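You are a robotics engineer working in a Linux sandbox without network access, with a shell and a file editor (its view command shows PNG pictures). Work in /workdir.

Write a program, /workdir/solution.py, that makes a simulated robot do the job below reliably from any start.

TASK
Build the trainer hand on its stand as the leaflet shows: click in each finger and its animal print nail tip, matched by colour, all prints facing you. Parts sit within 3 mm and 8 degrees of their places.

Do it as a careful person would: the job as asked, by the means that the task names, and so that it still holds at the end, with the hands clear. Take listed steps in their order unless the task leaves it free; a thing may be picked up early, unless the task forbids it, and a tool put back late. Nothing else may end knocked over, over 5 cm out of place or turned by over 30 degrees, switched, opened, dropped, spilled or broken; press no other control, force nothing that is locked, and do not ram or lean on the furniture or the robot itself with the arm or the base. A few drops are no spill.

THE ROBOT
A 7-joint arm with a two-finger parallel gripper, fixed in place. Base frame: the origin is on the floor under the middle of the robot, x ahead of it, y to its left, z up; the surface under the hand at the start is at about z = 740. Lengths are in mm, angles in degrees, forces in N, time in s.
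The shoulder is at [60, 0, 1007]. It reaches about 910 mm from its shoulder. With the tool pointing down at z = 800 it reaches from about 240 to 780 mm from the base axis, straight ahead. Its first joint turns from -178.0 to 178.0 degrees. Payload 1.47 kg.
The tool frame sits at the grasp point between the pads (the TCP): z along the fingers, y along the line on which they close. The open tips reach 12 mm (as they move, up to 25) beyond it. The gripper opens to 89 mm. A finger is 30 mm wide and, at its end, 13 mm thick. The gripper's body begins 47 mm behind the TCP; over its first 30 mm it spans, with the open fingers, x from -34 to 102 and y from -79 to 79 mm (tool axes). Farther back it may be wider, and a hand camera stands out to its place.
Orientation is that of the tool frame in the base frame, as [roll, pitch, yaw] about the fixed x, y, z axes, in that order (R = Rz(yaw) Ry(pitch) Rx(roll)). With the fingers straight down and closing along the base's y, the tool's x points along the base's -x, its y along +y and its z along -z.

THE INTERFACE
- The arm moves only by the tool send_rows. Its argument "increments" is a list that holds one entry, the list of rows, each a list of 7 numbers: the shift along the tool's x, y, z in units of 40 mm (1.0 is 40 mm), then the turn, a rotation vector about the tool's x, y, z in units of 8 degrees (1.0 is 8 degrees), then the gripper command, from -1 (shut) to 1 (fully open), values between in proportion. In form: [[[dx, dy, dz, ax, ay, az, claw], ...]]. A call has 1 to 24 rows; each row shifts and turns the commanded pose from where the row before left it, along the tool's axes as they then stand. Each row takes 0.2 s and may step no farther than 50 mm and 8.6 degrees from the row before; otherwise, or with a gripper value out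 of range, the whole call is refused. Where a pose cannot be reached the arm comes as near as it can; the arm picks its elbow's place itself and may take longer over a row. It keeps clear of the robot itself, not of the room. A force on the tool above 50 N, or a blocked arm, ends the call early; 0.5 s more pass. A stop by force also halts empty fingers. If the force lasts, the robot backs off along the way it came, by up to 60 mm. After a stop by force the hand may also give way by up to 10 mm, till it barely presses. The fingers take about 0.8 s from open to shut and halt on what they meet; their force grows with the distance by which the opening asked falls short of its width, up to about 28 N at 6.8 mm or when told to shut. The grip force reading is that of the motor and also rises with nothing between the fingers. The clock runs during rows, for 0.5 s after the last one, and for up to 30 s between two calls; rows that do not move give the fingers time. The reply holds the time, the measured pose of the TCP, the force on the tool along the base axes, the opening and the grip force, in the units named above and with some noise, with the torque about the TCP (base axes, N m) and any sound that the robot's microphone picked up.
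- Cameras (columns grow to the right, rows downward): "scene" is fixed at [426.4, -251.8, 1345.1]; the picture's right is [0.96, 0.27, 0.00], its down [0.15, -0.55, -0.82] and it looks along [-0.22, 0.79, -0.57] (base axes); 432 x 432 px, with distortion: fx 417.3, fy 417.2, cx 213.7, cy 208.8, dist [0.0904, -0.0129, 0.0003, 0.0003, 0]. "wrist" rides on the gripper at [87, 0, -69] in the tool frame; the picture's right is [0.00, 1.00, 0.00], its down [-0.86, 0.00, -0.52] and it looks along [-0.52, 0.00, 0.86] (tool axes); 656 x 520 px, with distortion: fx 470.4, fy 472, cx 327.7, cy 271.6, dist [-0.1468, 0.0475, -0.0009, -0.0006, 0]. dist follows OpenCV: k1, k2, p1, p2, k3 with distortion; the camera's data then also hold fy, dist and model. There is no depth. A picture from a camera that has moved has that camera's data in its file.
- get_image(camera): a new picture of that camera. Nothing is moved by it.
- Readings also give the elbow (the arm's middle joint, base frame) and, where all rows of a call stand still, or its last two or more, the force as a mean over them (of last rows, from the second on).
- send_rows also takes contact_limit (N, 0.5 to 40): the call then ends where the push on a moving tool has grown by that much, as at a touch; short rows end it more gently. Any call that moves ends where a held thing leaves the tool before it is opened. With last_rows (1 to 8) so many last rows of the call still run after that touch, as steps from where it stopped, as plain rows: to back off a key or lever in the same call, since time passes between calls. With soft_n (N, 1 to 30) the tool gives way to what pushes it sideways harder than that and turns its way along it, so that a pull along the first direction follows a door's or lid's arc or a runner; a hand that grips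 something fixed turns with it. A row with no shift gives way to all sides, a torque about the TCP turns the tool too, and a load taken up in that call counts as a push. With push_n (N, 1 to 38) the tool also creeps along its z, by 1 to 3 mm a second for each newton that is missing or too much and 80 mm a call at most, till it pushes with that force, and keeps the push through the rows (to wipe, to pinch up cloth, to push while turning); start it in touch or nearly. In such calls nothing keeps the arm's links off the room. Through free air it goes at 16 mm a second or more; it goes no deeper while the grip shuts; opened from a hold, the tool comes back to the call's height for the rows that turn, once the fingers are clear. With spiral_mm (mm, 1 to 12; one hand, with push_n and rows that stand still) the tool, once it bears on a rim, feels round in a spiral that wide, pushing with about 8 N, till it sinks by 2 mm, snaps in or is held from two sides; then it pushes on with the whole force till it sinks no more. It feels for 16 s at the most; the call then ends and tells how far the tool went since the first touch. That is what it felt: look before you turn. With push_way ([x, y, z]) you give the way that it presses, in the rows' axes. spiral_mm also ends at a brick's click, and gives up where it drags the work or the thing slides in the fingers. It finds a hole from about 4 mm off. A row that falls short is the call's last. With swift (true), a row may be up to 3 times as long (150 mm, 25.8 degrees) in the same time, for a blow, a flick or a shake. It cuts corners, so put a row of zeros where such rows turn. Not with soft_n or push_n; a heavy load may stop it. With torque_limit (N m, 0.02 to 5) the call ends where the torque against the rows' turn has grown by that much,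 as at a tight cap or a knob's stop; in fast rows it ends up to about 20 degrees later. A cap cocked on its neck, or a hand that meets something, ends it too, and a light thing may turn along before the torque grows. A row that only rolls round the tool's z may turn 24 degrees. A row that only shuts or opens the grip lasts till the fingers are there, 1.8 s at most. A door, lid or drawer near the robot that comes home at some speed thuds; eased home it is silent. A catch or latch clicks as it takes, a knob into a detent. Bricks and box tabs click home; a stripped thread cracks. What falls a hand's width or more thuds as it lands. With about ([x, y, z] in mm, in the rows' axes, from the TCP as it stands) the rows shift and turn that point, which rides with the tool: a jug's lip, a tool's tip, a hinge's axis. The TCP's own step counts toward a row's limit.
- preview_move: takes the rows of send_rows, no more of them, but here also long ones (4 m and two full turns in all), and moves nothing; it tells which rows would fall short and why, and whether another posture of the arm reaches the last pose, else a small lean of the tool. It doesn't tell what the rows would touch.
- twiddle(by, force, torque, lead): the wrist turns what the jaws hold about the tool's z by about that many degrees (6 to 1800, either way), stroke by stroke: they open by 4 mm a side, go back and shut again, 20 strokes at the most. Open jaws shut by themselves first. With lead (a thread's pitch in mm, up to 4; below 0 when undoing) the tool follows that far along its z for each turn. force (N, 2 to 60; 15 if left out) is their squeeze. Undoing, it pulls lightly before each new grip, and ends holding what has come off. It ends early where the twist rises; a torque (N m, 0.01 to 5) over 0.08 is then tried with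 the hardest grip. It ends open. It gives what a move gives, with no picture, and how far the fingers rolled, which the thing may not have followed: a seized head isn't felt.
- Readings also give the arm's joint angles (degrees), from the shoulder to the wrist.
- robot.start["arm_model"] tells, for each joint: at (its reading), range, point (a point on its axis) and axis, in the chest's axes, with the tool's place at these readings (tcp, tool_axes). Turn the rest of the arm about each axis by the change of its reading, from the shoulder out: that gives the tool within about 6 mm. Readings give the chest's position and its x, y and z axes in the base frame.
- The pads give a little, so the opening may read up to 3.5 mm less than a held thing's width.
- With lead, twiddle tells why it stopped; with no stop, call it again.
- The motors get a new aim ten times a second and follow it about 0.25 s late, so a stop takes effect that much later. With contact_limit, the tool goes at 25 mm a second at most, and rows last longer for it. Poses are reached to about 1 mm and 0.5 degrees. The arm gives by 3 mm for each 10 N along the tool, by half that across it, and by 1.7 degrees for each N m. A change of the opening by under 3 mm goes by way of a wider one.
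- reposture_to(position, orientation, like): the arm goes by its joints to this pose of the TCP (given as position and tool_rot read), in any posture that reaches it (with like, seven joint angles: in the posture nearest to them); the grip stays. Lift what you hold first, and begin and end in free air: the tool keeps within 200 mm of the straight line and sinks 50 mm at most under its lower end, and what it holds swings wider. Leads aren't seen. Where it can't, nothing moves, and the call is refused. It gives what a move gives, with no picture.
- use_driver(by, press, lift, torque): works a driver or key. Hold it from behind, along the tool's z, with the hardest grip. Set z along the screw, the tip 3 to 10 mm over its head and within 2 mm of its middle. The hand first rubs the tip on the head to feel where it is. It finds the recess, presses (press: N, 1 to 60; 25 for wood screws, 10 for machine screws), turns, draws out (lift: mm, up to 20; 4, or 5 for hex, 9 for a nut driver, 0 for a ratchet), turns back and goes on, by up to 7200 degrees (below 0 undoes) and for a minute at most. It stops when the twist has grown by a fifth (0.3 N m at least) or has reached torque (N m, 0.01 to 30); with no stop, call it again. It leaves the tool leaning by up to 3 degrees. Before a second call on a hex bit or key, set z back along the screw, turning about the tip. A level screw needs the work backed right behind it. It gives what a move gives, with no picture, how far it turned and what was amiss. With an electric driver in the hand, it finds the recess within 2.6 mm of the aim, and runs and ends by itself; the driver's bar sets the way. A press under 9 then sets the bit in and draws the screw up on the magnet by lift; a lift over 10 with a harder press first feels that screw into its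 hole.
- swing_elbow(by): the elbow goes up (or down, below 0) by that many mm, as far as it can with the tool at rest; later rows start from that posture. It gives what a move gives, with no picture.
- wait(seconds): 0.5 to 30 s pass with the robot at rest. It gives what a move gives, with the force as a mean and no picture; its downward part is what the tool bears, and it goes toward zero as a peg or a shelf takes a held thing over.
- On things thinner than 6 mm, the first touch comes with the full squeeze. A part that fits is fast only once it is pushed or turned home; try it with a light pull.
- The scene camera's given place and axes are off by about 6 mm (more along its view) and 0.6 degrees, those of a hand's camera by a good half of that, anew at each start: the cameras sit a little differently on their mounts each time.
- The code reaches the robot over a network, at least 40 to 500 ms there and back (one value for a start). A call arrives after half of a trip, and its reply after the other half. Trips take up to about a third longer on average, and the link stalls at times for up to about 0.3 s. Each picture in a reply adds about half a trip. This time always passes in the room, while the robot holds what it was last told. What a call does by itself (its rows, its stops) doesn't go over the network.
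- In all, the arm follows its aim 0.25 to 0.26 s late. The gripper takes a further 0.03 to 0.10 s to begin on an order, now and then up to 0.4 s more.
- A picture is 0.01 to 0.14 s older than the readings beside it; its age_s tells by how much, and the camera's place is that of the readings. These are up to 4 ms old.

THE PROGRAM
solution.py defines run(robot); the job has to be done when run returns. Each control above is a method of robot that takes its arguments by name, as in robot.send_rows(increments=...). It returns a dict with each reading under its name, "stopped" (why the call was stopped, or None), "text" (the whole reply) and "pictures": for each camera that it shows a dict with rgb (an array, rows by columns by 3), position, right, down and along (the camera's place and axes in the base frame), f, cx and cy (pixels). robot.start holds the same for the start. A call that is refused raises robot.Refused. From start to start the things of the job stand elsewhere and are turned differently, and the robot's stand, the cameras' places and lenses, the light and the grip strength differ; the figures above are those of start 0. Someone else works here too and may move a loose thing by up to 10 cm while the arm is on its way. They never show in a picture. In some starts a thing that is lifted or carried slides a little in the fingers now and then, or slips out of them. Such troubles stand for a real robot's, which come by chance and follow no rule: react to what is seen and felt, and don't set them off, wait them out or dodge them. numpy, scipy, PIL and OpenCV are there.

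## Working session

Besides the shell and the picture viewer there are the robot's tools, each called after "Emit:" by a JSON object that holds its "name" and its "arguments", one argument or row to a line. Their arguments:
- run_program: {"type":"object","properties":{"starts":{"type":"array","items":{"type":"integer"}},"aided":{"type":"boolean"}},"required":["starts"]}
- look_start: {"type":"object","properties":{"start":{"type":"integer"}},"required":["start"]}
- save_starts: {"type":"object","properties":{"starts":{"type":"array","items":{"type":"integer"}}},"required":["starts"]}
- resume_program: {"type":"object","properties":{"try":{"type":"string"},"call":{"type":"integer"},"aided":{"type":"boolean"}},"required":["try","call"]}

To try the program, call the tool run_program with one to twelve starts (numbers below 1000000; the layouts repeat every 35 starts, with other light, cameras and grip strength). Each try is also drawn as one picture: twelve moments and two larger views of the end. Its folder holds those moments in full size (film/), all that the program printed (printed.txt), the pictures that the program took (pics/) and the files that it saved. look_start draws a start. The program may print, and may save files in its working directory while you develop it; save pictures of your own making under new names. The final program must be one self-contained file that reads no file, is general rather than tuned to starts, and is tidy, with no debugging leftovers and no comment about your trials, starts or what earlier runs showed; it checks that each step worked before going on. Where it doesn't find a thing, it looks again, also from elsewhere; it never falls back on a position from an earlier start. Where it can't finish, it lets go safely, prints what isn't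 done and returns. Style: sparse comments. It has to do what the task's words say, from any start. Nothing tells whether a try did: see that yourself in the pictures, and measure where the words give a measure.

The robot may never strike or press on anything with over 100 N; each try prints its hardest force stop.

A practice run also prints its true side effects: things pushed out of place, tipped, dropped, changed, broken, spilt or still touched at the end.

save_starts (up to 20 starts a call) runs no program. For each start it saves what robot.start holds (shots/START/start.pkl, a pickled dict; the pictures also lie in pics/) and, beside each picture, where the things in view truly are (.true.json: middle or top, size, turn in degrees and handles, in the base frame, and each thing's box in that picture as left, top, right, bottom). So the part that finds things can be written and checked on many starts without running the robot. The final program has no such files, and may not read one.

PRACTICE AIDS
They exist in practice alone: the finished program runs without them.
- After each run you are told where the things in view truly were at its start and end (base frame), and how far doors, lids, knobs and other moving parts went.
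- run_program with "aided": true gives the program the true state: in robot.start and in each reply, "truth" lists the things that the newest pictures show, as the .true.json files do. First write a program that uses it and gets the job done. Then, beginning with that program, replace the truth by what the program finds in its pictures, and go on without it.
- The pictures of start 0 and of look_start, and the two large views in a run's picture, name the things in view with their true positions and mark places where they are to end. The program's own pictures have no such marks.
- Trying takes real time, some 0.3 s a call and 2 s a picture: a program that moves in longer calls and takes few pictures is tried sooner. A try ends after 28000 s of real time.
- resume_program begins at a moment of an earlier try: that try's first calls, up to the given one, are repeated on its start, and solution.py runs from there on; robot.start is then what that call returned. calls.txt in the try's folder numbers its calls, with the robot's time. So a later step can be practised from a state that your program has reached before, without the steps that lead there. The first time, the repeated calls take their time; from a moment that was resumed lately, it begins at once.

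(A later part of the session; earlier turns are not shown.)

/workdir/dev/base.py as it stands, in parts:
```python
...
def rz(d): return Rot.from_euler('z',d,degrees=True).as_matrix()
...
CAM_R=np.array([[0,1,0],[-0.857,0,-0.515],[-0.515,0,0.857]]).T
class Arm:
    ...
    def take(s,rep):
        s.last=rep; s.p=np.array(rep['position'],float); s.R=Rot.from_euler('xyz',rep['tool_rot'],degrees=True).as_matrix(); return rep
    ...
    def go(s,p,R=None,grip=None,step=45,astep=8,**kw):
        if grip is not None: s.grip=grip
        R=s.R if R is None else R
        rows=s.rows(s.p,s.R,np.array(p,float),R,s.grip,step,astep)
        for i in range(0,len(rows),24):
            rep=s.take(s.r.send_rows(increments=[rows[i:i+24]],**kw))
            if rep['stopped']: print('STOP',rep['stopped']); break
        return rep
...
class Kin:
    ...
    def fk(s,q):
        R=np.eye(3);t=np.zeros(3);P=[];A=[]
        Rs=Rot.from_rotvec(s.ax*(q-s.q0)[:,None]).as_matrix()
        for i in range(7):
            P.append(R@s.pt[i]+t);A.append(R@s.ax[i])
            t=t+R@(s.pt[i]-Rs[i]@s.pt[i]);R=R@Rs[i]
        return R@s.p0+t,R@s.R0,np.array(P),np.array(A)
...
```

```bash
cd /workdir; cat > dev/mont.py <<'E'
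import pickle,numpy as np,cv2,sys
def mont(ims,cols,fn,gain=1.6,flip=True):
    ims=[(i[::-1,::-1] if flip else i) for i in ims]
    while len(ims)%cols: ims.append(np.zeros_like(ims[0]))
    M=np.vstack([np.hstack(ims[r:r+cols]) for r in range(0,len(ims),cols)])
    M=(np.clip(M*gain/255,0,1)**0.85*255).astype(np.uint8)
    cv2.imwrite(fn,M[...,::-1])
def crop(im,c,h,w,z):
    p=np.pad(im,((400,400),(400,400),(0,0)))
    x,y=int(c[0])+400,int(c[1])+400
    return cv2.resize(p[y-h//2:y+h//2,x-w//2:x+w//2],None,fx=z,fy=z,interpolation=cv2.INTER_CUBIC)
E
head -c 600 runs/005_start1/printed.txt; python3 - <<'E'
import sys; sys.path.insert(0,'/workdir/dev')
from mont import *
L=pickle.load(open('/workdir/runs/005_start1/log.pkl','rb'))
I=[l['pictures']['wrist']['rgb'] for l in L]
print(len(I))
mont([crop(i,(328,272),160,160,2.5) for i in I[:5]]+[crop(i,(328,272),160,160,2.5) for i in I[12:17]],5,'/tmp/a.png',2.0)
mont([crop(i,(328,272),440,440,1) for i in I[5:12]+I[17:18]],4,'/tmp/b.png')
mont([crop(i,(328,272),320,160,2.2) for i in I[18:23]],5,'/tmp/c.png')
E
```

```text
[{'name': 'hand stand', 'centre': [246.0, 430.0, 761.0], 'size': [120.0, 120.0, 43.0], 'yaw': -45.0, 'tilt': 0, 'foot_top_z': [740.0, 783.0]}, {'name': 'trainer palm', 'centre': [105.0, 552.0, 802.0], 'size': [118.0, 40.0, 124.0], 'yaw': -65.0, 'tilt': 0, 'foot_top_z': [740.0, 864.0]}, {'name': 'trainer thumb', 'centre': [138.0, 389.0, 750.0], 'size': [30.0, 22.0, 63.0], 'yaw': 142.0, 'tilt': 95, 'foot_top_z': [734.0, 766.0]}, {'name': 'leopard nail tip', 'centre': [425.0, 227.0, 771.0], 'size': [14.0, 4.0, 36.0], 'yaw': -85.0, 'tilt': 0, 'foot_top_z': [753.0, 789.0]}, {'name': 'trainer index 23
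```

View /tmp/a.png

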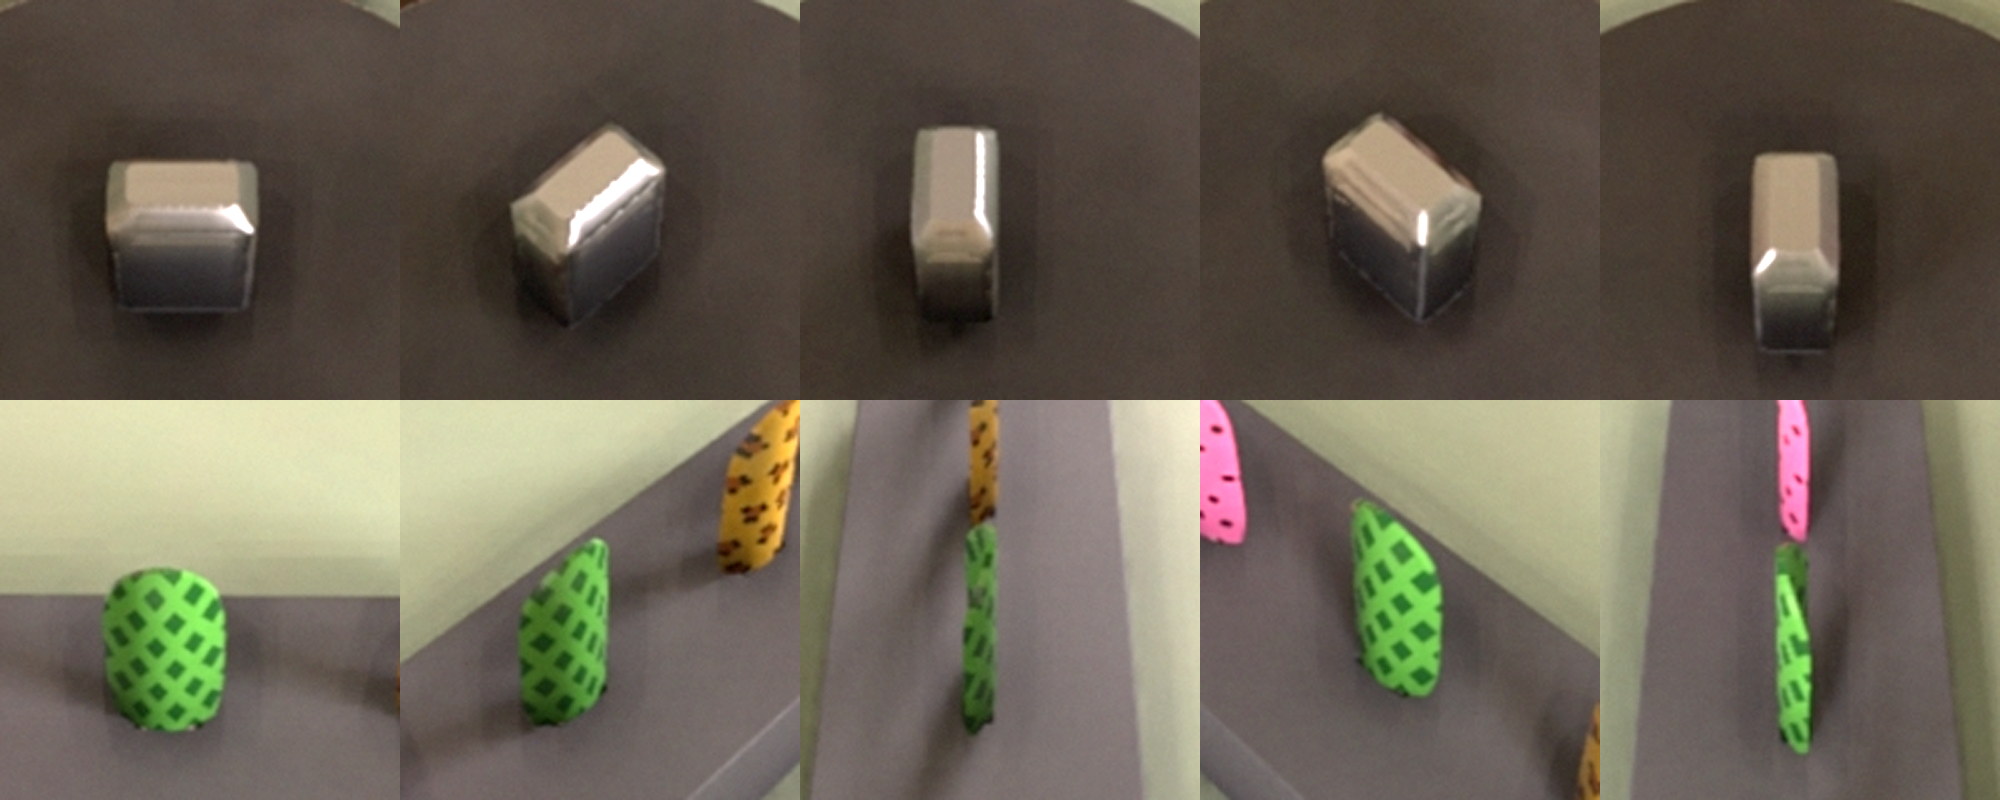

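View /tmp/b.png

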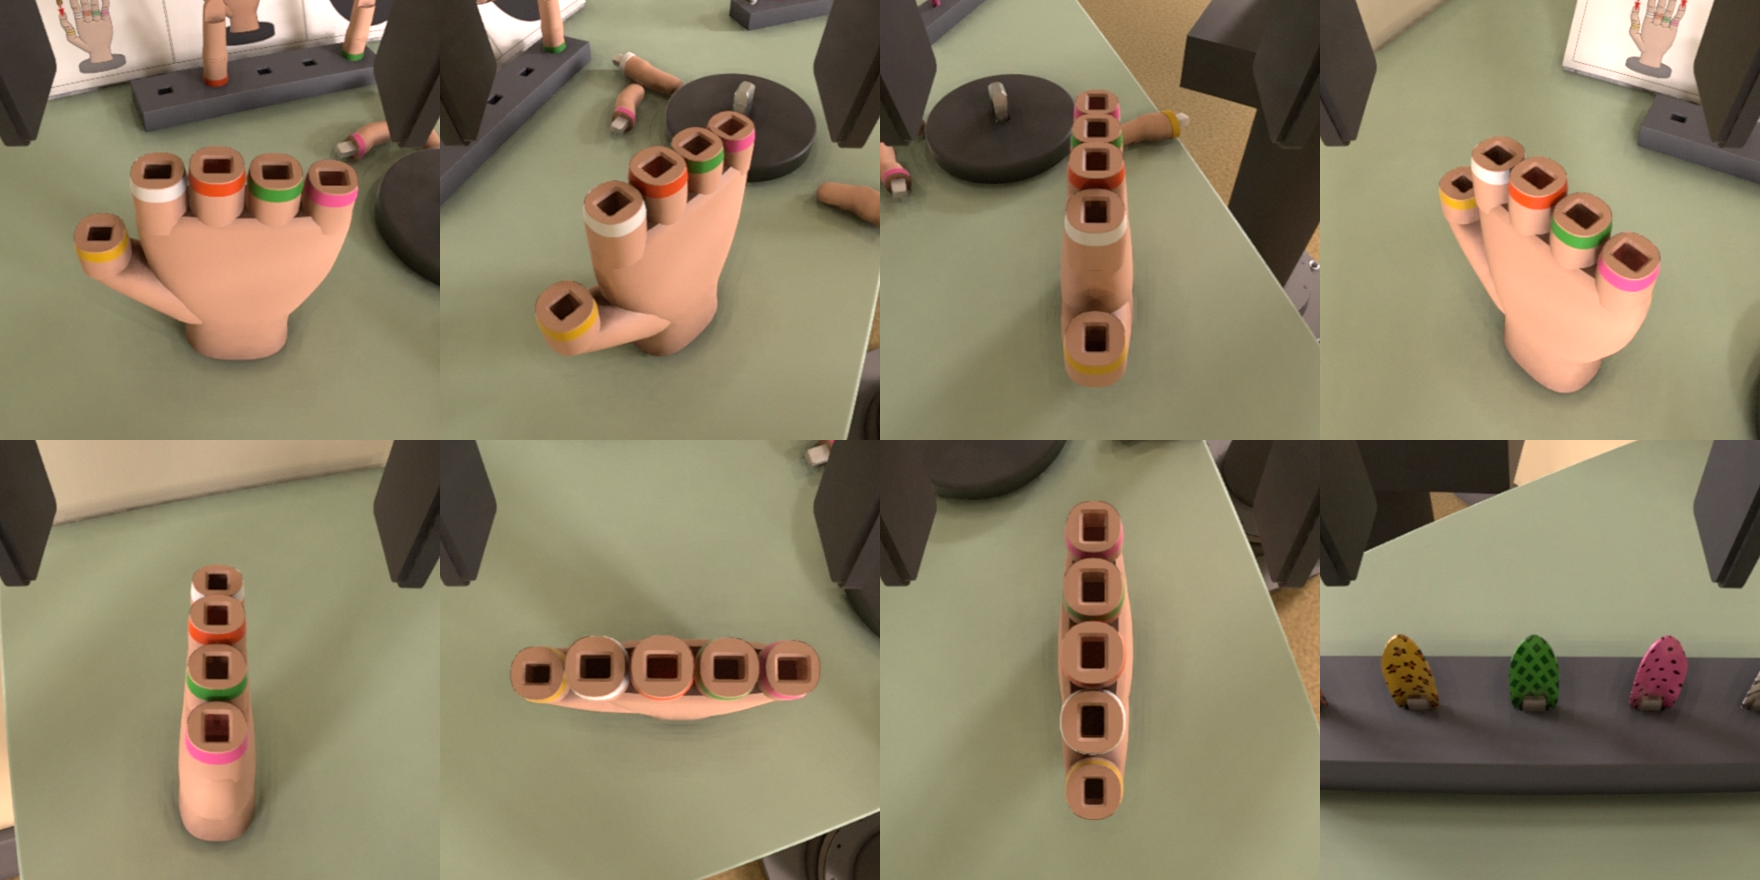

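View /tmp/c.png

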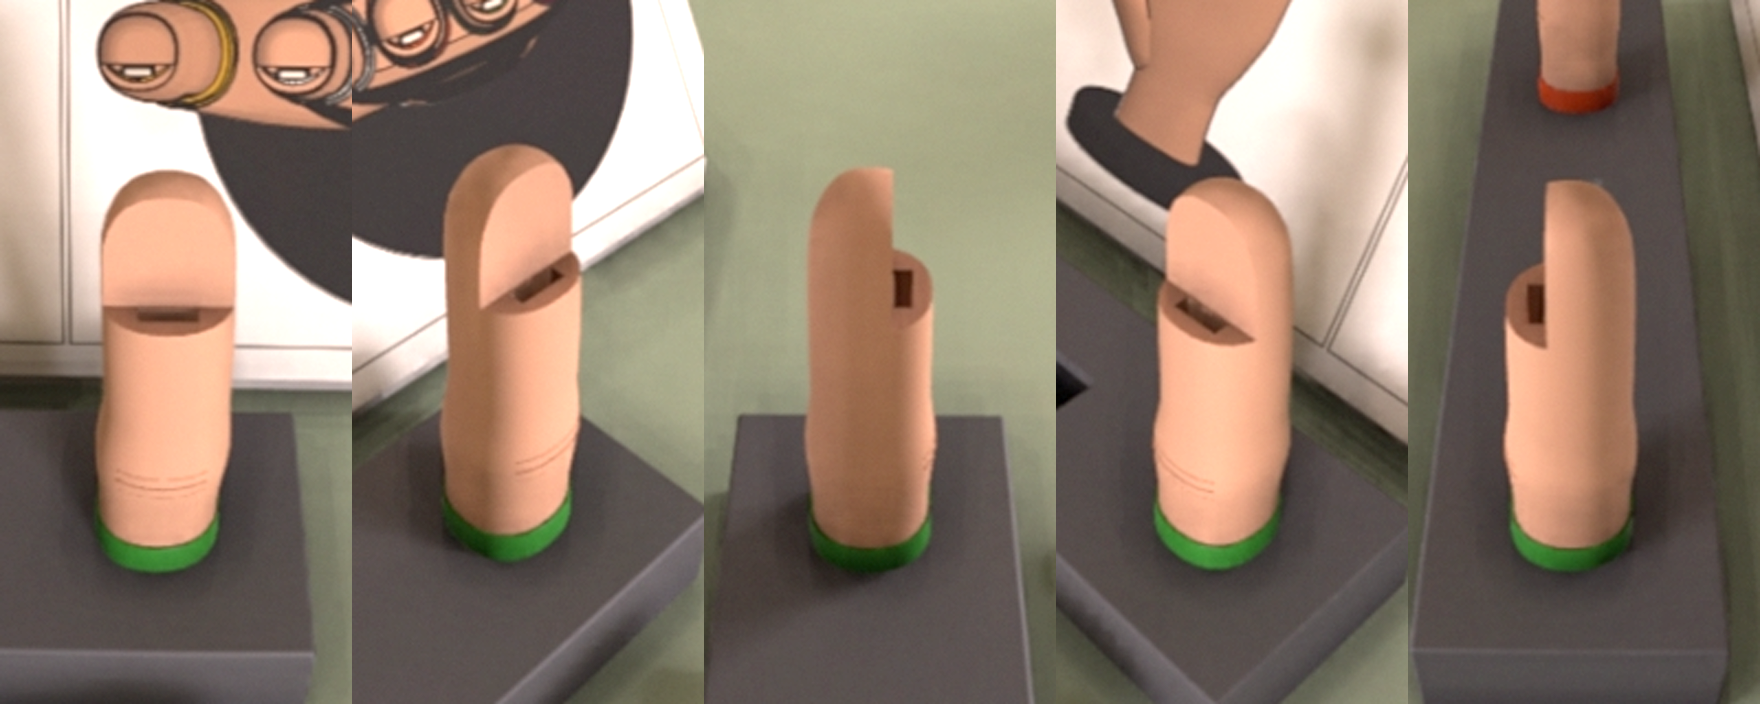

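```bash
cd /workdir; python3 - <<'E'
import sys; sys.path.insert(0,'/workdir/dev')
from base import *
np.set_printoptions(suppress=True,precision=3,linewidth=200)
L=pickle.load(open('/workdir/runs/005_start1/log.pkl','rb'))
for l in L[:8]:
    c=l['pictures']['wrist'];p,R=l['pose']
    Rc=np.stack([c['right'],c['down'],c['along']],1)
    print(R.T@(c['position']-p),np.degrees(Rot.from_matrix(CAM_R.T@R.T@Rc).as_rotvec()),c['age_s'])
for s in range(0,38):
    d=pickle.load(open(f'shots/{s}/start.pkl','rb'))
    c=d['pictures']['wrist'];p=np.array(d['position']);R=Rot.from_euler('xyz',d['tool_rot'],degrees=True).as_matrix()
    Rc=np.stack([c['right'],c['down'],c['along']],1)
    im=c['rgb'].astype(float)
    g=(im[...,1]>im[...,0]*1.0)&(im[...,1]>im[...,2]*1.02)&(im[...,1]>40)
    print(s,(R.T@(c['position']-p)).round(1),np.degrees(Rot.from_matrix(CAM_R.T@R.T@Rc).as_rotvec()).round(1),c['f'],c['cx'],c['cy'],c['dist'][:2],c['rgb'].shape[:2],np.median(im[g],0),round(g.mean(),2),d['opening'])
E
```

```text
[ 87.541   0.292 -69.101] [-0.228 -0.034  0.031] 0.115
[ 87.16    0.02  -68.805] [-0.141  0.089  0.1  ] 0.123
[ 87.005  -0.323 -69.196] [-0.09   0.087  0.093] 0.12
[ 86.72    0.32  -68.948] [-0.328 -0.005  0.001] 0.11
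[ 86.227   0.784 -68.754] [-0.147 -0.034 -0.066] 0.105
[ 87.24   -0.143 -68.896] [-0.16   0.039 -0.051] 0.104
[ 87.065  -0.142 -69.911] [-0.136  0.11   0.061] 0.122
[ 86.94   -0.198 -70.133] [-0.013  0.066  0.021] 0.117
0 [ 86.7   0.4 -69.6] [-0.   0.1 -0.1] 470.4 327.7 271.6 [-0.147  0.048] (520, 656) [69. 73. 56.] 0.56 88.9
1 [ 87.   -0.1 -69.6] [-0.2  0.   0. ] 470.4 327.7 271.6 [-0.147  0.048] (520, 656) [101. 102.  79.] 0.02 89.0
2 [ 87.   -0.3 -69.4] [-0.2 -0.  -0. ] 470.4 327.7 271.6 [-0.147  0.048] (520, 656) [78. 87. 70.] 0.5 88.8
3 [ 86.9   0.3 -69.4] [-0.2  0.   0. ] 470.4 327.7 271.6 [-0.147  0.048] (520, 656) [86. 92. 75.] 0.72 88.8
4 [ 86.8  -0.2 -69.6] [-0.1  0.   0. ] 470.4 327.7 271.6 [-0.147  0.048] (520, 656) [75. 81. 63.] 0.48 88.6
5 [ 86.9   0.  -69.6] [-0.1  0.   0.1] 470.4 327.7 271.6 [-0.147  0.048] (520, 656) [82. 87. 65.] 0.63 88.9
6 [ 86.6   0.  -69.4] [-0.2  0.1 -0. ] 470.4 327.7 271.6 [-0.147  0.048] (520, 656) [78. 84. 67.] 0.38 88.8
7 [ 86.5   0.1 -69.5] [-0.1 -0.1 -0. ] 470.4 327.7 271.6 [-0.147  0.048] (520, 656) [ 95. 101.  81.] 0.5 89.0
8 [ 86.5  -0.6 -69.8] [-0.1 -0.  -0. ] 470.4 327.7 271.6 [-0.147  0.048] (520, 656) [82. 95. 80.] 0.49 88.9
9 [ 86.5  -0.3 -69.5] [-0.2 -0.  -0. ] 470.4 327.7 271.6 [-0.147  0.048] (520, 656) [90. 94. 72.] 0.61 88.9
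10 [ 86.7  -0.3 -69.6] [-0.1  0.   0. ] 470.4 327.7 271.6 [-0.147  0.048] (520, 656) [73. 76. 53.] 0.55 88.8
11 [ 86.7   0.4 -69.4] [-0.1 -0.1  0. ] 470.4 327.7 271.6 [-0.147  0.048] (520, 656) [81. 91. 73.] 0.47 88.9
12 [ 86.4   0.2 -69.4] [-0.2 -0.1 -0. ] 470.4 327.7 271.6 [-0.147  0.048] (520, 656) [ 95. 101.  83.] 0.69 88.8
13 [ 87.    0.1 -69.4] [-0.2  0.   0. ] 470.4 327.7 271.6 [-0.147  0.048] (520, 656) [ 99. 103.  78.] 0.65 88.8
14 [ 87.1   0.2 -69.6] [-0.2 -0.  -0. ] 470.4 327.7 271.6 [-0.147  0.048] (520, 656) [81. 91. 74.] 0.59 88.9
15 [ 86.6   0.3 -69.3] [-0.2 -0.   0.1] 470.4 327.7 271.6 [-0.147  0.048] (520, 656) [82. 92. 74.] 0.41 88.8
16 [ 86.4  -0.  -69.7] [-0.1  0.  -0. ] 470.4 327.7 271.6 [-0.147  0.048] (520, 656) [85. 89. 65.] 0.39 88.7
17 [ 86.4  -0.2 -69.5] [-0.2 -0.   0.1] 470.4 327.7 271.6 [-0.147  0.048] (520, 656) [78. 81. 61.] 0.66 88.7
18 [ 87.1  -0.4 -69.7] [-0.1 -0.  -0. ] 470.4 327.7 271.6 [-0.147  0.048] (520, 656) [100. 117.  97.] 0.46 88.7
19 [ 86.6  -0.3 -69.5] [-0.1 -0.   0.1] 470.4 327.7 271.6 [-0.147  0.048] (520, 656) [80. 84. 66.] 0.47 88.9
20 [ 87.1  -0.1 -69.8] [-0.1 -0.   0. ] 470.4 327.7 271.6 [-0.147  0.048] (520, 656) [82. 95. 78.] 0.46 88.9
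21 [ 86.9   0.4 -69.7] [-0.1 -0.   0. ] 470.4 327.7 271.6 [-0.147  0.048] (520, 656) [83. 88. 68.] 0.4 89.0
22 [ 86.8   0.3 -69.4] [-0.1  0.1  0. ] 470.4 327.7 271.6 [-0.147  0.048] (520, 656) [67. 71. 54.] 0.56 89.0
23 [ 86.9  -0.1 -69.5] [-0.1 -0.   0. ] 470.4 327.7 271.6 [-0.147  0.048] (520, 656) [78. 88. 74.] 0.46 88.7
24 [ 87.2   0.  -69.5] [-0.2  0.   0.1] 470.4 327.7 271.6 [-0.147  0.048] (520, 656) [78. 86. 68.] 0.56 88.9
25 [ 86.2   0.3 -69.6] [-0.2  0.1 -0. ] 470.4 327.7 271.6 [-0.147  0.048] (520, 656) [81. 89. 70.] 0.53 89.0
26 [ 87.1  -0.1 -69.5] [-0.2  0.   0. ] 470.4 327.7 271.6 [-0.147  0.048] (520, 656) [79. 84. 65.] 0.4 88.9
27 [ 87.1  -0.2 -69.3] [-0.1 -0.1 -0. ] 470.4 327.7 271.6 [-0.147  0.048] (520, 656) [70. 79. 63.] 0.49 88.8
28 [ 87.    0.2 -69.8] [-0.2 -0.  -0.1] 470.4 327.7 271.6 [-0.147  0.048] (520, 656) [84. 89. 70.] 0.52 88.7
29 [ 86.6  -0.3 -69.7] [-0.1  0.1  0.1] 470.4 327.7 271.6 [-0.147  0.048] (520, 656) [86. 94. 74.] 0.64 88.7
30 [ 87.    0.3 -69.4] [-0.1  0.  -0.1] 470.4 327.7 271.6 [-0.147  0.048] (520, 656) [77. 81. 58.] 0.48 88.8
31 [ 87.2  -0.1 -69.4] [-0.2 -0.   0.1] 470.4 327.7 271.6 [-0.147  0.048] (520, 656) [77. 83. 66.] 0.71 88.9
32 [ 87.    0.1 -69.7] [-0.2  0.  -0.1] 470.4 327.7 271.6 [-0.147  0.048] (520, 656) [64. 81. 68.] 0.63 88.5
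33 [ 87.   -0.1 -69.5] [-0.2  0.1 -0.1] 470.4 327.7 271.6 [-0.147  0.048] (520, 656) [77. 82. 64.] 0.66 88.9
34 [ 86.3  -0.2 -69.7] [-0.1 -0.   0. ] 470.4 327.7 271.6 [-0.147  0.048] (520, 656) [85. 89. 66.] 0.58 88.7
35 [ 86.7   0.2 -69.6] [-0.2 -0.  -0. ] 470.4 327.7 271.6 [-0.147  0.048] (520, 656) [90. 94. 72.] 0.63 88.7
36 [ 86.6  -0.5 -69.6] [-0.2  0.  -0.1] 470.4 327.7 271.6 [-0.147  0.048] (520, 656) [ 85. 103.  85.] 0.61 88.8
37 [ 86.6   0.6 -69.7] [-0.2 -0.  -0.1] 470.4 327.7 271.6 [-0.147  0.048] (520, 656) [87. 94. 72.] 0.32 89.0
```

```bash
cd /workdir; cat > solution.py <<'E'
import sys; sys.path.insert(0,'/workdir/dev')
from base import *
np.set_printoptions(suppress=True,precision=2,linewidth=200)
def run(robot):
    A=Arm(robot); K=Kin(robot.start)
    def show(tag,rep):
        A.take(rep); print(tag,rep['clock'],A.p,rep['tool_rot'],rep['force'],rep['opening'],rep['gripper_force'],K.fk(np.radians(rep['joint angles']))[0]-A.p)
    def pic():
        c=A.pic(); Rc=np.stack([c['right'],c['down'],c['along']],1); A.log[-1]['pose']=(A.p,A.R); A.log[-1]['opening']=A.last['opening']
        print('   cam',c['position'],A.R.T@(c['position']-A.p),np.degrees(Rot.from_matrix(CAM_R.T@A.R.T@Rc).as_rotvec()),A.log[-1]['text'])
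    R=rz(45)@np.diag([-1.,1,-1])
    A.go([300,330,900],R)
    show('go',A.last);pic();pic()
    for i in range(3): show('wait',robot.wait(seconds=0.5))
    pic()
    for i in range(3): show('zero',robot.send_rows(increments=[[[0,0,0,0,0,0,1]]*2]))
    for ax in range(3):
      for d in (0.3,0.3,0.3,-0.3,-0.3,-0.3,2,-2):
        r=[0.]*6+[1];r[ax]=d/40;p=A.p
        A.take(robot.send_rows(increments=[[r]])); print(ax,d,A.R.T@(A.p-p),A.p)
    show('x',A.last)
    for i in range(2):
        show('far',robot.send_rows(increments=[[[1,0,0,0,0,0,1]]*2]))
        show('wait',robot.wait(seconds=0.5))
        show('back',robot.send_rows(increments=[[[-1,0,0,0,0,0,1]]*2]))
        show('wait',robot.wait(seconds=0.5))
    print(robot.preview_move(increments=[[[1,0,0,0,0,0,1]]*2])['text'])
    A.go([330,330,860],R)
    for g in (1,0.5,0,-0.4,-0.7,-0.9,-1):
        show('g%g'%g,robot.send_rows(increments=[[[0,0,0,0,0,0,g]]*2]));pic()
    A.grip=-1
    A.go([330,330,790],R)
    show('touch',A.go([330,330,740],R,step=3,contact_limit=3)); print(A.last['text'])
    show('wait',robot.wait(seconds=1))
    for i in range(3):
        show('down',robot.send_rows(increments=[[[0,0,0.5/40,0,0,0,-1]]+[[0,0,0,0,0,0,-1]]*3]))
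    for i in range(8):
        show('up',robot.send_rows(increments=[[[0,0,-0.5/40,0,0,0,-1]]+[[0,0,0,0,0,0,-1]]*3]))
    for g in (-0.5,0,1):
        A.go([330,330,790],R,grip=g); A.go(A.p)
        show('touch',A.go([330,330,740],R,step=3,contact_limit=3))
        show('wait',robot.wait(seconds=1))
    A.go([330,330,860],R)
    pickle.dump(A.log,open('log.pkl','wb'))
E
```

```text
(no output)
```

Emit:
{"name": "run_program", "arguments": {
  "starts": [1]
}}

```text
start 1: the program ran to its end; ended at 111 s after 85 calls; force stops 0; side effects: none; picture: runs/006_start1/film.png
truly, at the start (base frame, mm): hand stand middle [246.0, 430.0, 761.0], turned -45.0 degrees; trainer palm middle [105.0, 552.0, 802.0], turned -65.0 degrees; trainer thumb middle [138.0, 389.0, 750.0], turned 142.0 degrees; leopard nail tip middle [425.0, 227.0, 771.0], turned -85.0 degrees; trainer index finger middle [337.0, 477.0, 750.0], turned -53.0 degrees; zebra nail tip middle [416.0, 332.0, 771.0], turned -85.0 degrees; trainer middle finger middle [299.0, 643.0, 789.0], turned -45.0 degrees; tiger nail tip middle [428.0, 192.0, 771.0], turned -85.0 degrees; trainer ring finger middle [393.0, 549.0, 786.0], turned -45.0 degrees; snake nail tip middle [422.0, 262.0, 771.0], turned -85.0 degrees; trainer little finger middle [294.0, 509.0, 749.0], turned 48.0 degrees; cheetah nail tip middle [419.0, 297.0, 771.0], turned -85.0 degrees; finger holder middle [330.0, 612.0, 750.0], turned -45.0 degrees; trainer hand leaflet middle [434.0, 711.0, 873.0], turned -46.0 degrees
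truly, at the end (base frame, mm): hand stand middle [246.0, 430.0, 761.0], turned -45.0 degrees; trainer thumb middle [138.0, 389.0, 750.0], turned 142.0 degrees; leopard nail tip middle [425.0, 227.0, 771.0], turned -85.0 degrees; trainer index finger middle [337.0, 477.0, 750.0], turned -53.0 degrees; zebra nail tip middle [416.0, 332.0, 771.0], turned -85.0 degrees; trainer middle finger middle [299.0, 643.0, 789.0], turned -45.0 degrees; tiger nail tip middle [428.0, 192.0, 771.0], turned -85.0 degrees; trainer ring finger middle [393.0, 549.0, 786.0], turned -45.0 degrees; snake nail tip middle [422.0, 262.0, 771.0], turned -85.0 degrees; trainer little finger middle [294.0, 509.0, 749.0], turned 48.0 degrees; cheetah nail tip middle [419.0, 297.0, 771.0], turned -85.0 degrees; tip holder middle [422.0, 262.0, 750.0], turned -85.0 degrees; finger holder middle [330.0, 612.0, 750.0], turned -45.0 degrees; tower lid middle [677.0, 211.0, 747.0], turned 135.0 degrees; trainer hand leaflet middle [434.0, 711.0, 873.0], turned -46.0 degrees
tool's z of: [360.0, 0.0]
chest position: [-0.2, 0.2, 1006.9]
chest axes: [[1.0, 0.0, 0.0], [0.0, 1.0, 0.0], [0.0, 0.0, 1.0]]
stopped in row 11: the force on the tool changed by as much as was asked; the commanded pose now lies on the row's line, as far along as the tool got
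wait 68.9 [330.9 328.  764.3] [-179.9, -0.2, -135.0] [-0.3, 1.0, 0.2] 0.3 16.4 [-0.07  0.51  0.21]
down 70.6 [330.9 328.  764.3] [-179.9, -0.2, -135.0] [0.5, -0.1, 0.0] 0.3 16.5 [-0.07  0.51  0.21]
down 72.2 [330.9 328.1 764.3] [-179.9, -0.1, -135.0] [-0.4, -0.4, 1.1] 0.3 16.4 [-0.36  0.04 -0.19]
down 73.9 [330.9 328.1 764.3] [-179.9, -0.1, -135.0] [0.1, 0.2, 1.6] 0.3 16.6 [-0.36  0.04 -0.19]
up 75.5 [330.7 329.2 764.3] [-179.9, -0.2, -135.0] [0.0, -0.2, -0.1] 0.3 16.0 [-0.14  0.14 -0.01]
up 77.2 [330.7 329.2 764.3] [-179.9, -0.2, -135.0] [0.2, 0.2, -0.2] 0.3 16.1 [-0.14  0.14 -0.01]
up 78.8 [330.7 329.1 765.4] [-179.9, -0.2, -135.0] [-0.2, -0.1, -0.4] 0.3 17.0 [-0.19  0.26  0.12]
up 80.5 [330.7 329.1 765.4] [-179.9, -0.2, -135.0] [-0.3, -0.3, -0.7] 0.3 16.0 [-0.19  0.26  0.12]
up 82.1 [330.7 329.1 765.4] [-179.9, -0.2, -135.0] [-0.5, 1.2, -0.6] 0.3 16.0 [-0.19  0.26  0.12]
up 83.8 [331.6 329.4 765.5] [-179.9, -0.2, -135.0] [-0.7, -0.4, 0.5] 0.3 16.5 [0.36 0.54 0.34]
up 85.6 [330.5 329.2 766.7] [-179.9, -0.2, -135.0] [1.1, 0.3, 0.7] 0.3 16.7 [-0.04  0.16  0.03]
up 87.2 [331.4 329.3 767.8] [-179.9, -0.2, -135.0] [-0.5, -0.4, 0.3] 0.3 16.2 [-0.12  1.13  0.48]
STOP stopped in row 10: the force on the tool changed by as much as was asked; the commanded pose now lies on the row's line, as far along as the tool got
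touch 92.7 [330.8 330.  765.4] [179.7, 0.0, -135.0] [-0.6, 0.2, 0.2] 22.0 0.1 [0.01 0.15 0.05]
wait 94.5 [330.8 330.1 765.4] [179.7, 0.0, -135.0] [-0.6, -0.1, -0.6] 22.0 0.1 [0.01 0.05 0.05]
STOP stopped in row 10: the force on the tool changed by as much as was asked; the commanded pose now lies on the row's line, as far along as the tool got
touch 99.5 [329.1 329.6 763.8] [-179.8, 0.0, -135.0] [0.0, -0.2, 1.2] 44.0 0.1 [-0.   -0.43 -0.31]
wait 101.4 [329.2 329.7 763.8] [-179.7, 0.1, -135.0] [-0.9, -0.2, -0.1] 44.0 0.1 [-0.68 -0.06 -0.31]
STOP stopped in row 15: the force on the tool changed by as much as was asked; the commanded pose now lies on the row's line, as far along as the tool got
touch 107.8 [329.1 330.7 752.3] [179.8, 0.0, -135.0] [0.0, 0.5, 0.8] 88.5 0.0 [0.18 0.6  0.27]
wait 109.7 [329.1 330.7 752.4] [179.8, 0.0, -135.0] [0.2, 0.1, 0.9] 88.5 0.0 [-0.45 -0.06 -0.35]
```

```bash
cd /workdir; head -75 runs/006_start1/printed.txt | cut -c1-220; python3 - <<'E'
import sys; sys.path.insert(0,'/workdir/dev')
from mont import *
L=pickle.load(open('/workdir/runs/006_start1/log.pkl','rb'))
I=[l['pictures']['wrist']['rgb'][260:] for l in L[3:]]
mont([I[0],I[2],I[4],I[6]],2,'/tmp/a.png',2.5,False)
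E
```

```text
go 2.4 [298.8 328.4 900.5] [179.9, -0.1, -135.1] [-0.5, -0.1, 0.6] 89.0 0.1 [-0.24  0.56 -0.  ]
   cam [236.7 268.2 971. ] [ 86.6    1.32 -70.35] [-0.1  -0.11 -0.11] taken
   cam [236.7 268.4 971.3] [ 86.46   1.46 -70.65] [-0.15 -0.12 -0.11] taken
wait 4.7 [298.3 329.4 901.5] [-179.9, -0.2, -135.0] [0.3, 0.1, 0.6] 89.0 0.1 [0.5  0.09 0.12]
wait 6.0 [298.3 329.4 901.5] [-179.9, -0.2, -135.0] [-0.4, 0.9, 0.4] 89.0 0.0 [0.5  0.09 0.12]
wait 7.3 [298.3 329.4 901.5] [-179.9, -0.2, -135.0] [-0.3, 0.9, -0.4] 89.0 0.0 [0.5  0.09 0.12]
   cam [236.7 268.4 971.2] [ 86.93   0.3  -69.4 ] [-0.24 -0.    0.08] taken
zero 9.1 [298.3 329.4 901.5] [-179.9, -0.2, -135.0] [-0.6, 0.1, 0.6] 89.0 0.1 [0.5  0.09 0.12]
zero 10.4 [298.3 329.4 901.5] [-179.9, -0.2, -135.0] [0.4, 0.0, 1.0] 89.0 0.1 [0.5  0.09 0.12]
zero 11.6 [298.3 329.4 901.5] [-179.9, -0.2, -135.0] [0.0, 0.2, -0.1] 89.0 0.1 [0.5  0.09 0.12]
0 0.3 [-0.15  0.    1.2 ] [298.4 329.5 900.3]
0 0.3 [-0.85 -0.57 -0.1 ] [299.4 329.7 900.4]
0 0.3 [1.06 0.64 0.2 ] [298.2 329.4 900.2]
0 -0.3 [-1.55  0.14 -0.4 ] [299.2 330.6 900.6]
0 -0.3 [ 0.21 -0.07  0.1 ] [299.1 330.4 900.5]
0 -0.3 [0. 0. 0.] [299.1 330.4 900.5]
0 2 [ 1.13 -0.14  0.1 ] [298.4 329.5 900.4]
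0 -2 [-2.33 -0.21 -0.1 ] [300.2 331.  900.5]
1 0.3 [ 0.42 -0.71  0.9 ] [300.4 330.2 899.6]
1 0.3 [-0.07  0.07 -0.2 ] [300.4 330.3 899.8]
1 0.3 [0.99 0.57 0.2 ] [299.3 330.  899.6]
1 -0.3 [-0.07  0.07 -0.1 ] [299.3 330.1 899.7]
1 -0.3 [-0.99 -0.71  0.1 ] [300.5 330.3 899.6]
1 -0.3 [0.07 0.07 0.1 ] [300.4 330.3 899.5]
1 2 [ 0.5   1.48 -1.1 ] [299.  331.  900.6]
1 -2 [-0.57 -1.7   0.  ] [300.6 330.2 900.6]
2 0.3 [-0.07 -0.07  1.  ] [300.7 330.2 899.6]
2 0.3 [ 0.  -0.  -0.1] [300.7 330.2 899.7]
2 0.3 [0. 0. 0.] [300.7 330.2 899.7]
2 -0.3 [0. 0. 0.] [300.7 330.2 899.7]
2 -0.3 [1.06 0.35 0.3 ] [299.7 329.7 899.4]
2 -0.3 [-0.14 -0.   -0.1 ] [299.8 329.8 899.5]
2 2 [-0.    0.14  0.9 ] [299.7 329.9 898.6]
2 -2 [-1.06  0.35 -2.3 ] [300.2 330.9 900.9]
x 36.6 [300.2 330.9 900.9] [-179.9, -0.1, -135.0] [0.6, 0.2, 0.0] 89.0 0.0 [-0.19  0.09  0.04]
far 38.0 [244.3 274.7 901.7] [-179.9, 0.0, -135.0] [0.1, -0.2, 1.0] 89.0 0.1 [-0.47 -0.13 -0.55]
wait 39.3 [244.6 274.9 901.6] [-179.9, -0.2, -135.0] [-0.4, 0.4, -0.1] 89.0 0.0 [-0.41  0.33  0.22]
back 40.7 [302.1 329.9 901.4] [-179.9, -0.3, -135.1] [-0.1, -0.1, -0.1] 89.0 0.1 [-0.47  0.59  0.55]
wait 42.1 [301.7 329.7 901.6] [-179.9, -0.1, -135.0] [-0.2, -0.2, -0.8] 89.0 0.0 [ 0.16 -0.35 -0.2 ]
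far 43.5 [244.4 274.3 901.8] [-179.9, 0.0, -135.0] [-0.6, 1.0, -0.7] 89.0 0.0 [-0.31  0.37  0.13]
wait 44.8 [244.7 274.7 901.8] [-179.9, -0.2, -135.0] [0.4, -0.2, 0.4] 89.0 0.0 [-0.37 -0.36 -0.49]
back 46.0 [300.1 331.5 899.9] [-179.9, -0.3, -135.1] [-0.3, -0.4, 0.7] 89.0 0.1 [-0.23  0.49 -0.27]
wait 47.3 [300.1 331.1 899.9] [-179.9, -0.1, -135.0] [0.8, 0.8, -0.1] 89.0 0.1 [-0.64  0.32  0.01]
every row is in reach
g1 50.4 [329.5 329.1 859.1] [179.9, 0.2, -135.1] [0.4, -0.2, 0.1] 89.0 0.1 [ 0.22 -0.07  0.36]
   cam [267.7 267.9 928.7] [ 86.73   0.39 -69.9 ] [-0.13  0.   -0.03] taken
g0.5 52.5 [329.5 329.1 859.1] [179.9, 0.2, -135.1] [-0.3, 0.2, 1.3] 66.6 0.1 [-0.21 -0.27  0.23]
   cam [267.7 267.9 928.7] [ 86.73   0.39 -69.9 ] [-0.13  0.   -0.03] taken
g0 54.5 [329.5 329.2 859.1] [179.9, 0.2, -135.1] [0.6, 0.5, 0.0] 44.8 0.1 [-0.21 -0.37  0.23]
   cam [267.7 267.9 928.7] [ 86.8    0.32 -69.9 ] [-0.13 -0.   -0.03] taken
g-0.4 56.6 [329.5 329.2 859.1] [179.9, 0.2, -135.1] [0.3, 0.2, -0.4] 26.7 0.1 [ 0.07 -0.04  0.36]
   cam [267.7 267.9 928.7] [ 86.8    0.32 -69.9 ] [-0.13  0.   -0.03] taken
g-0.7 58.6 [329.5 329.2 859.1] [179.9, 0.2, -135.1] [-1.3, -0.6, 0.6] 13.0 0.0 [ 0.22 -0.17  0.36]
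   cam [267.7 267.9 928.7] [ 86.8    0.32 -69.9 ] [-0.13 -0.   -0.03] taken
g-0.9 60.6 [329.5 329.1 859.1] [179.9, 0.2, -135.1] [0.2, 0.4, 0.1] 3.4 0.1 [ 0.22 -0.07  0.36]
   cam [267.7 267.9 928.7] [ 86.73   0.39 -69.9 ] [-0.13 -0.   -0.03] taken
g-1 62.3 [329.5 329.1 859.1] [179.9, 0.2, -135.1] [-0.9, 0.3, -0.6] 0.3 16.9 [-0.21 -0.27  0.23]
   cam [267.7 267.9 928.7] [ 86.73   0.39 -69.9 ] [-0.13  0.   -0.03] taken
STOP stopped in row 11: the force on the tool changed by as much as was asked; the commanded pose now lies on the row's line, as far along as the tool got
touch 67.1 [330.9 328.1 764.3] [-179.9, -0.2, -135.0] [0.3, 0.2, 0.1] 0.3 16.5 [-0.07  0.41  0.21]
clock: 67.1
position: [330.9, 328.1, 764.3]
tool_rot: [-179.9, -0.2, -135.0]
force: [0.3, 0.2, 0.1]
moment: [-0.01, 0.02, 0.02]
opening: 0.3
gripper_force: 16.5
joint angles: [53.1, 14.1, -2.5, 138.1, 1.1, 28.0, -175.4]
elbow: [134.6, 94.4, 1279.2]
joints allow a turn about the tool's z of: [360.0, 0.0]
chest position: [-0.2, 0.2, 1006.9]
chest axes: [[1.0, 0.0, 0.0], [0.0, 1.0, 0.0], [0.0, 0.0, 1.0]]
stopped in row 11: the force on the tool changed by as much as was asked; the commanded pose now lies on the row's line, as far along as the tool got
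wait 68.9 [330.9 328.  764.3] [-179.9, -0.2, -135.0] [-0.3, 1.0, 0.2] 0.3 16.4 [-0.07  0.51  0.21]
down 70.6 [330.9 328.  764.3] [-179.9, -0.2, -135.0] [0.5, -0.1, 0.0] 0.3 16.5 [-0.07  0.51  0.21]
```

View /tmp/a.png

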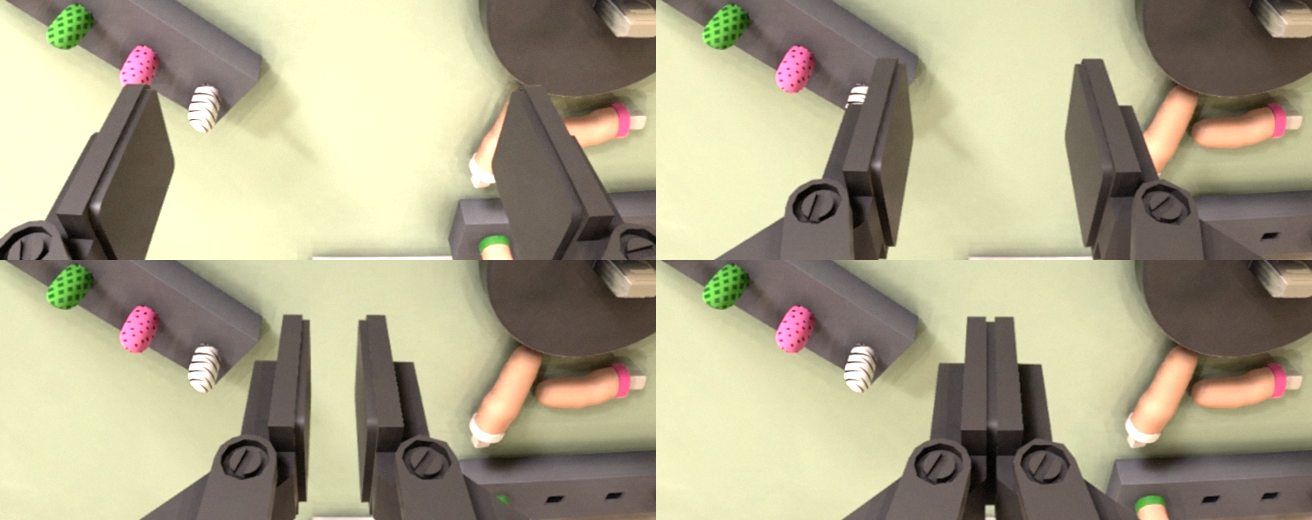

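```bash
cd /workdir; python3 - <<'E'
import sys; sys.path.insert(0,'/workdir/dev')
from base import *
from scipy.optimize import least_squares
np.set_printoptions(suppress=True,precision=2,linewidth=200)
L=pickle.load(open('/workdir/runs/005_start1/log.pkl','rb'))
# rough socket centres in the flipped 440 crops
obs={5:[(100,233),(157,171),(217,166),(275,173),(332,178)],
6:[(566,305),(614,204),(657,170),(698,147),(731,131)],
7:[(1095,337),(1096,211),(1096,160),(1097,128),(1098,102)],
8:[(1463,183),(1497,155),(1538,174),(1583,214),(1630,256)],
9:[None,(216,580),(216,612),(217,663),(217,725)],
10:[(537,673),(596,665),(661,665),(728,667),(790,668)],
11:[(1093,790),(1092,719),(1092,652),(1093,586),(1093,526)]}
def res(x):
    r=[]
    for k,o in obs.items():
        c=L[k]['pictures']['wrist'];R=np.stack([c['right'],c['down'],c['along']],1)
        p=c['position']+R@x[:3];R=R@Rot.from_rotvec(x[3:6]/57.3).as_matrix()
        for i,q in enumerate(o):
            if q is None: continue
            u=328+219-q[0]%440;v=272+219-q[1]%440
            X=R.T@(x[6+3*i:9+3*i]-p);n=X[:2]/X[2];r2=n@n;n=n*(1+c['dist'][0]*r2+c['dist'][1]*r2*r2)
            r+=[n[0]*c['f']+c['cx']-u,n[1]*c['fy']+c['cy']-v]
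    return np.r_[r,x[:3]/10,x[3:6]]
s=least_squares(res,np.r_[np.zeros(6),[105,552,860]*5])
print(s.x[:6],np.std(s.fun));P=s.x[6:].reshape(5,3);print((P-[105,552,740])@rz(-65))
E
```

```text
[-1.54  0.09 -7.61 -0.5  -0.05 -0.9 ] 1.0376672247788488
[[-47.66  -0.95  83.1 ]
 [-19.12  -0.73 119.73]
 [  2.46  -0.36 122.89]
 [ 24.68  -0.23 120.05]
 [ 46.65   0.13 116.66]]
```

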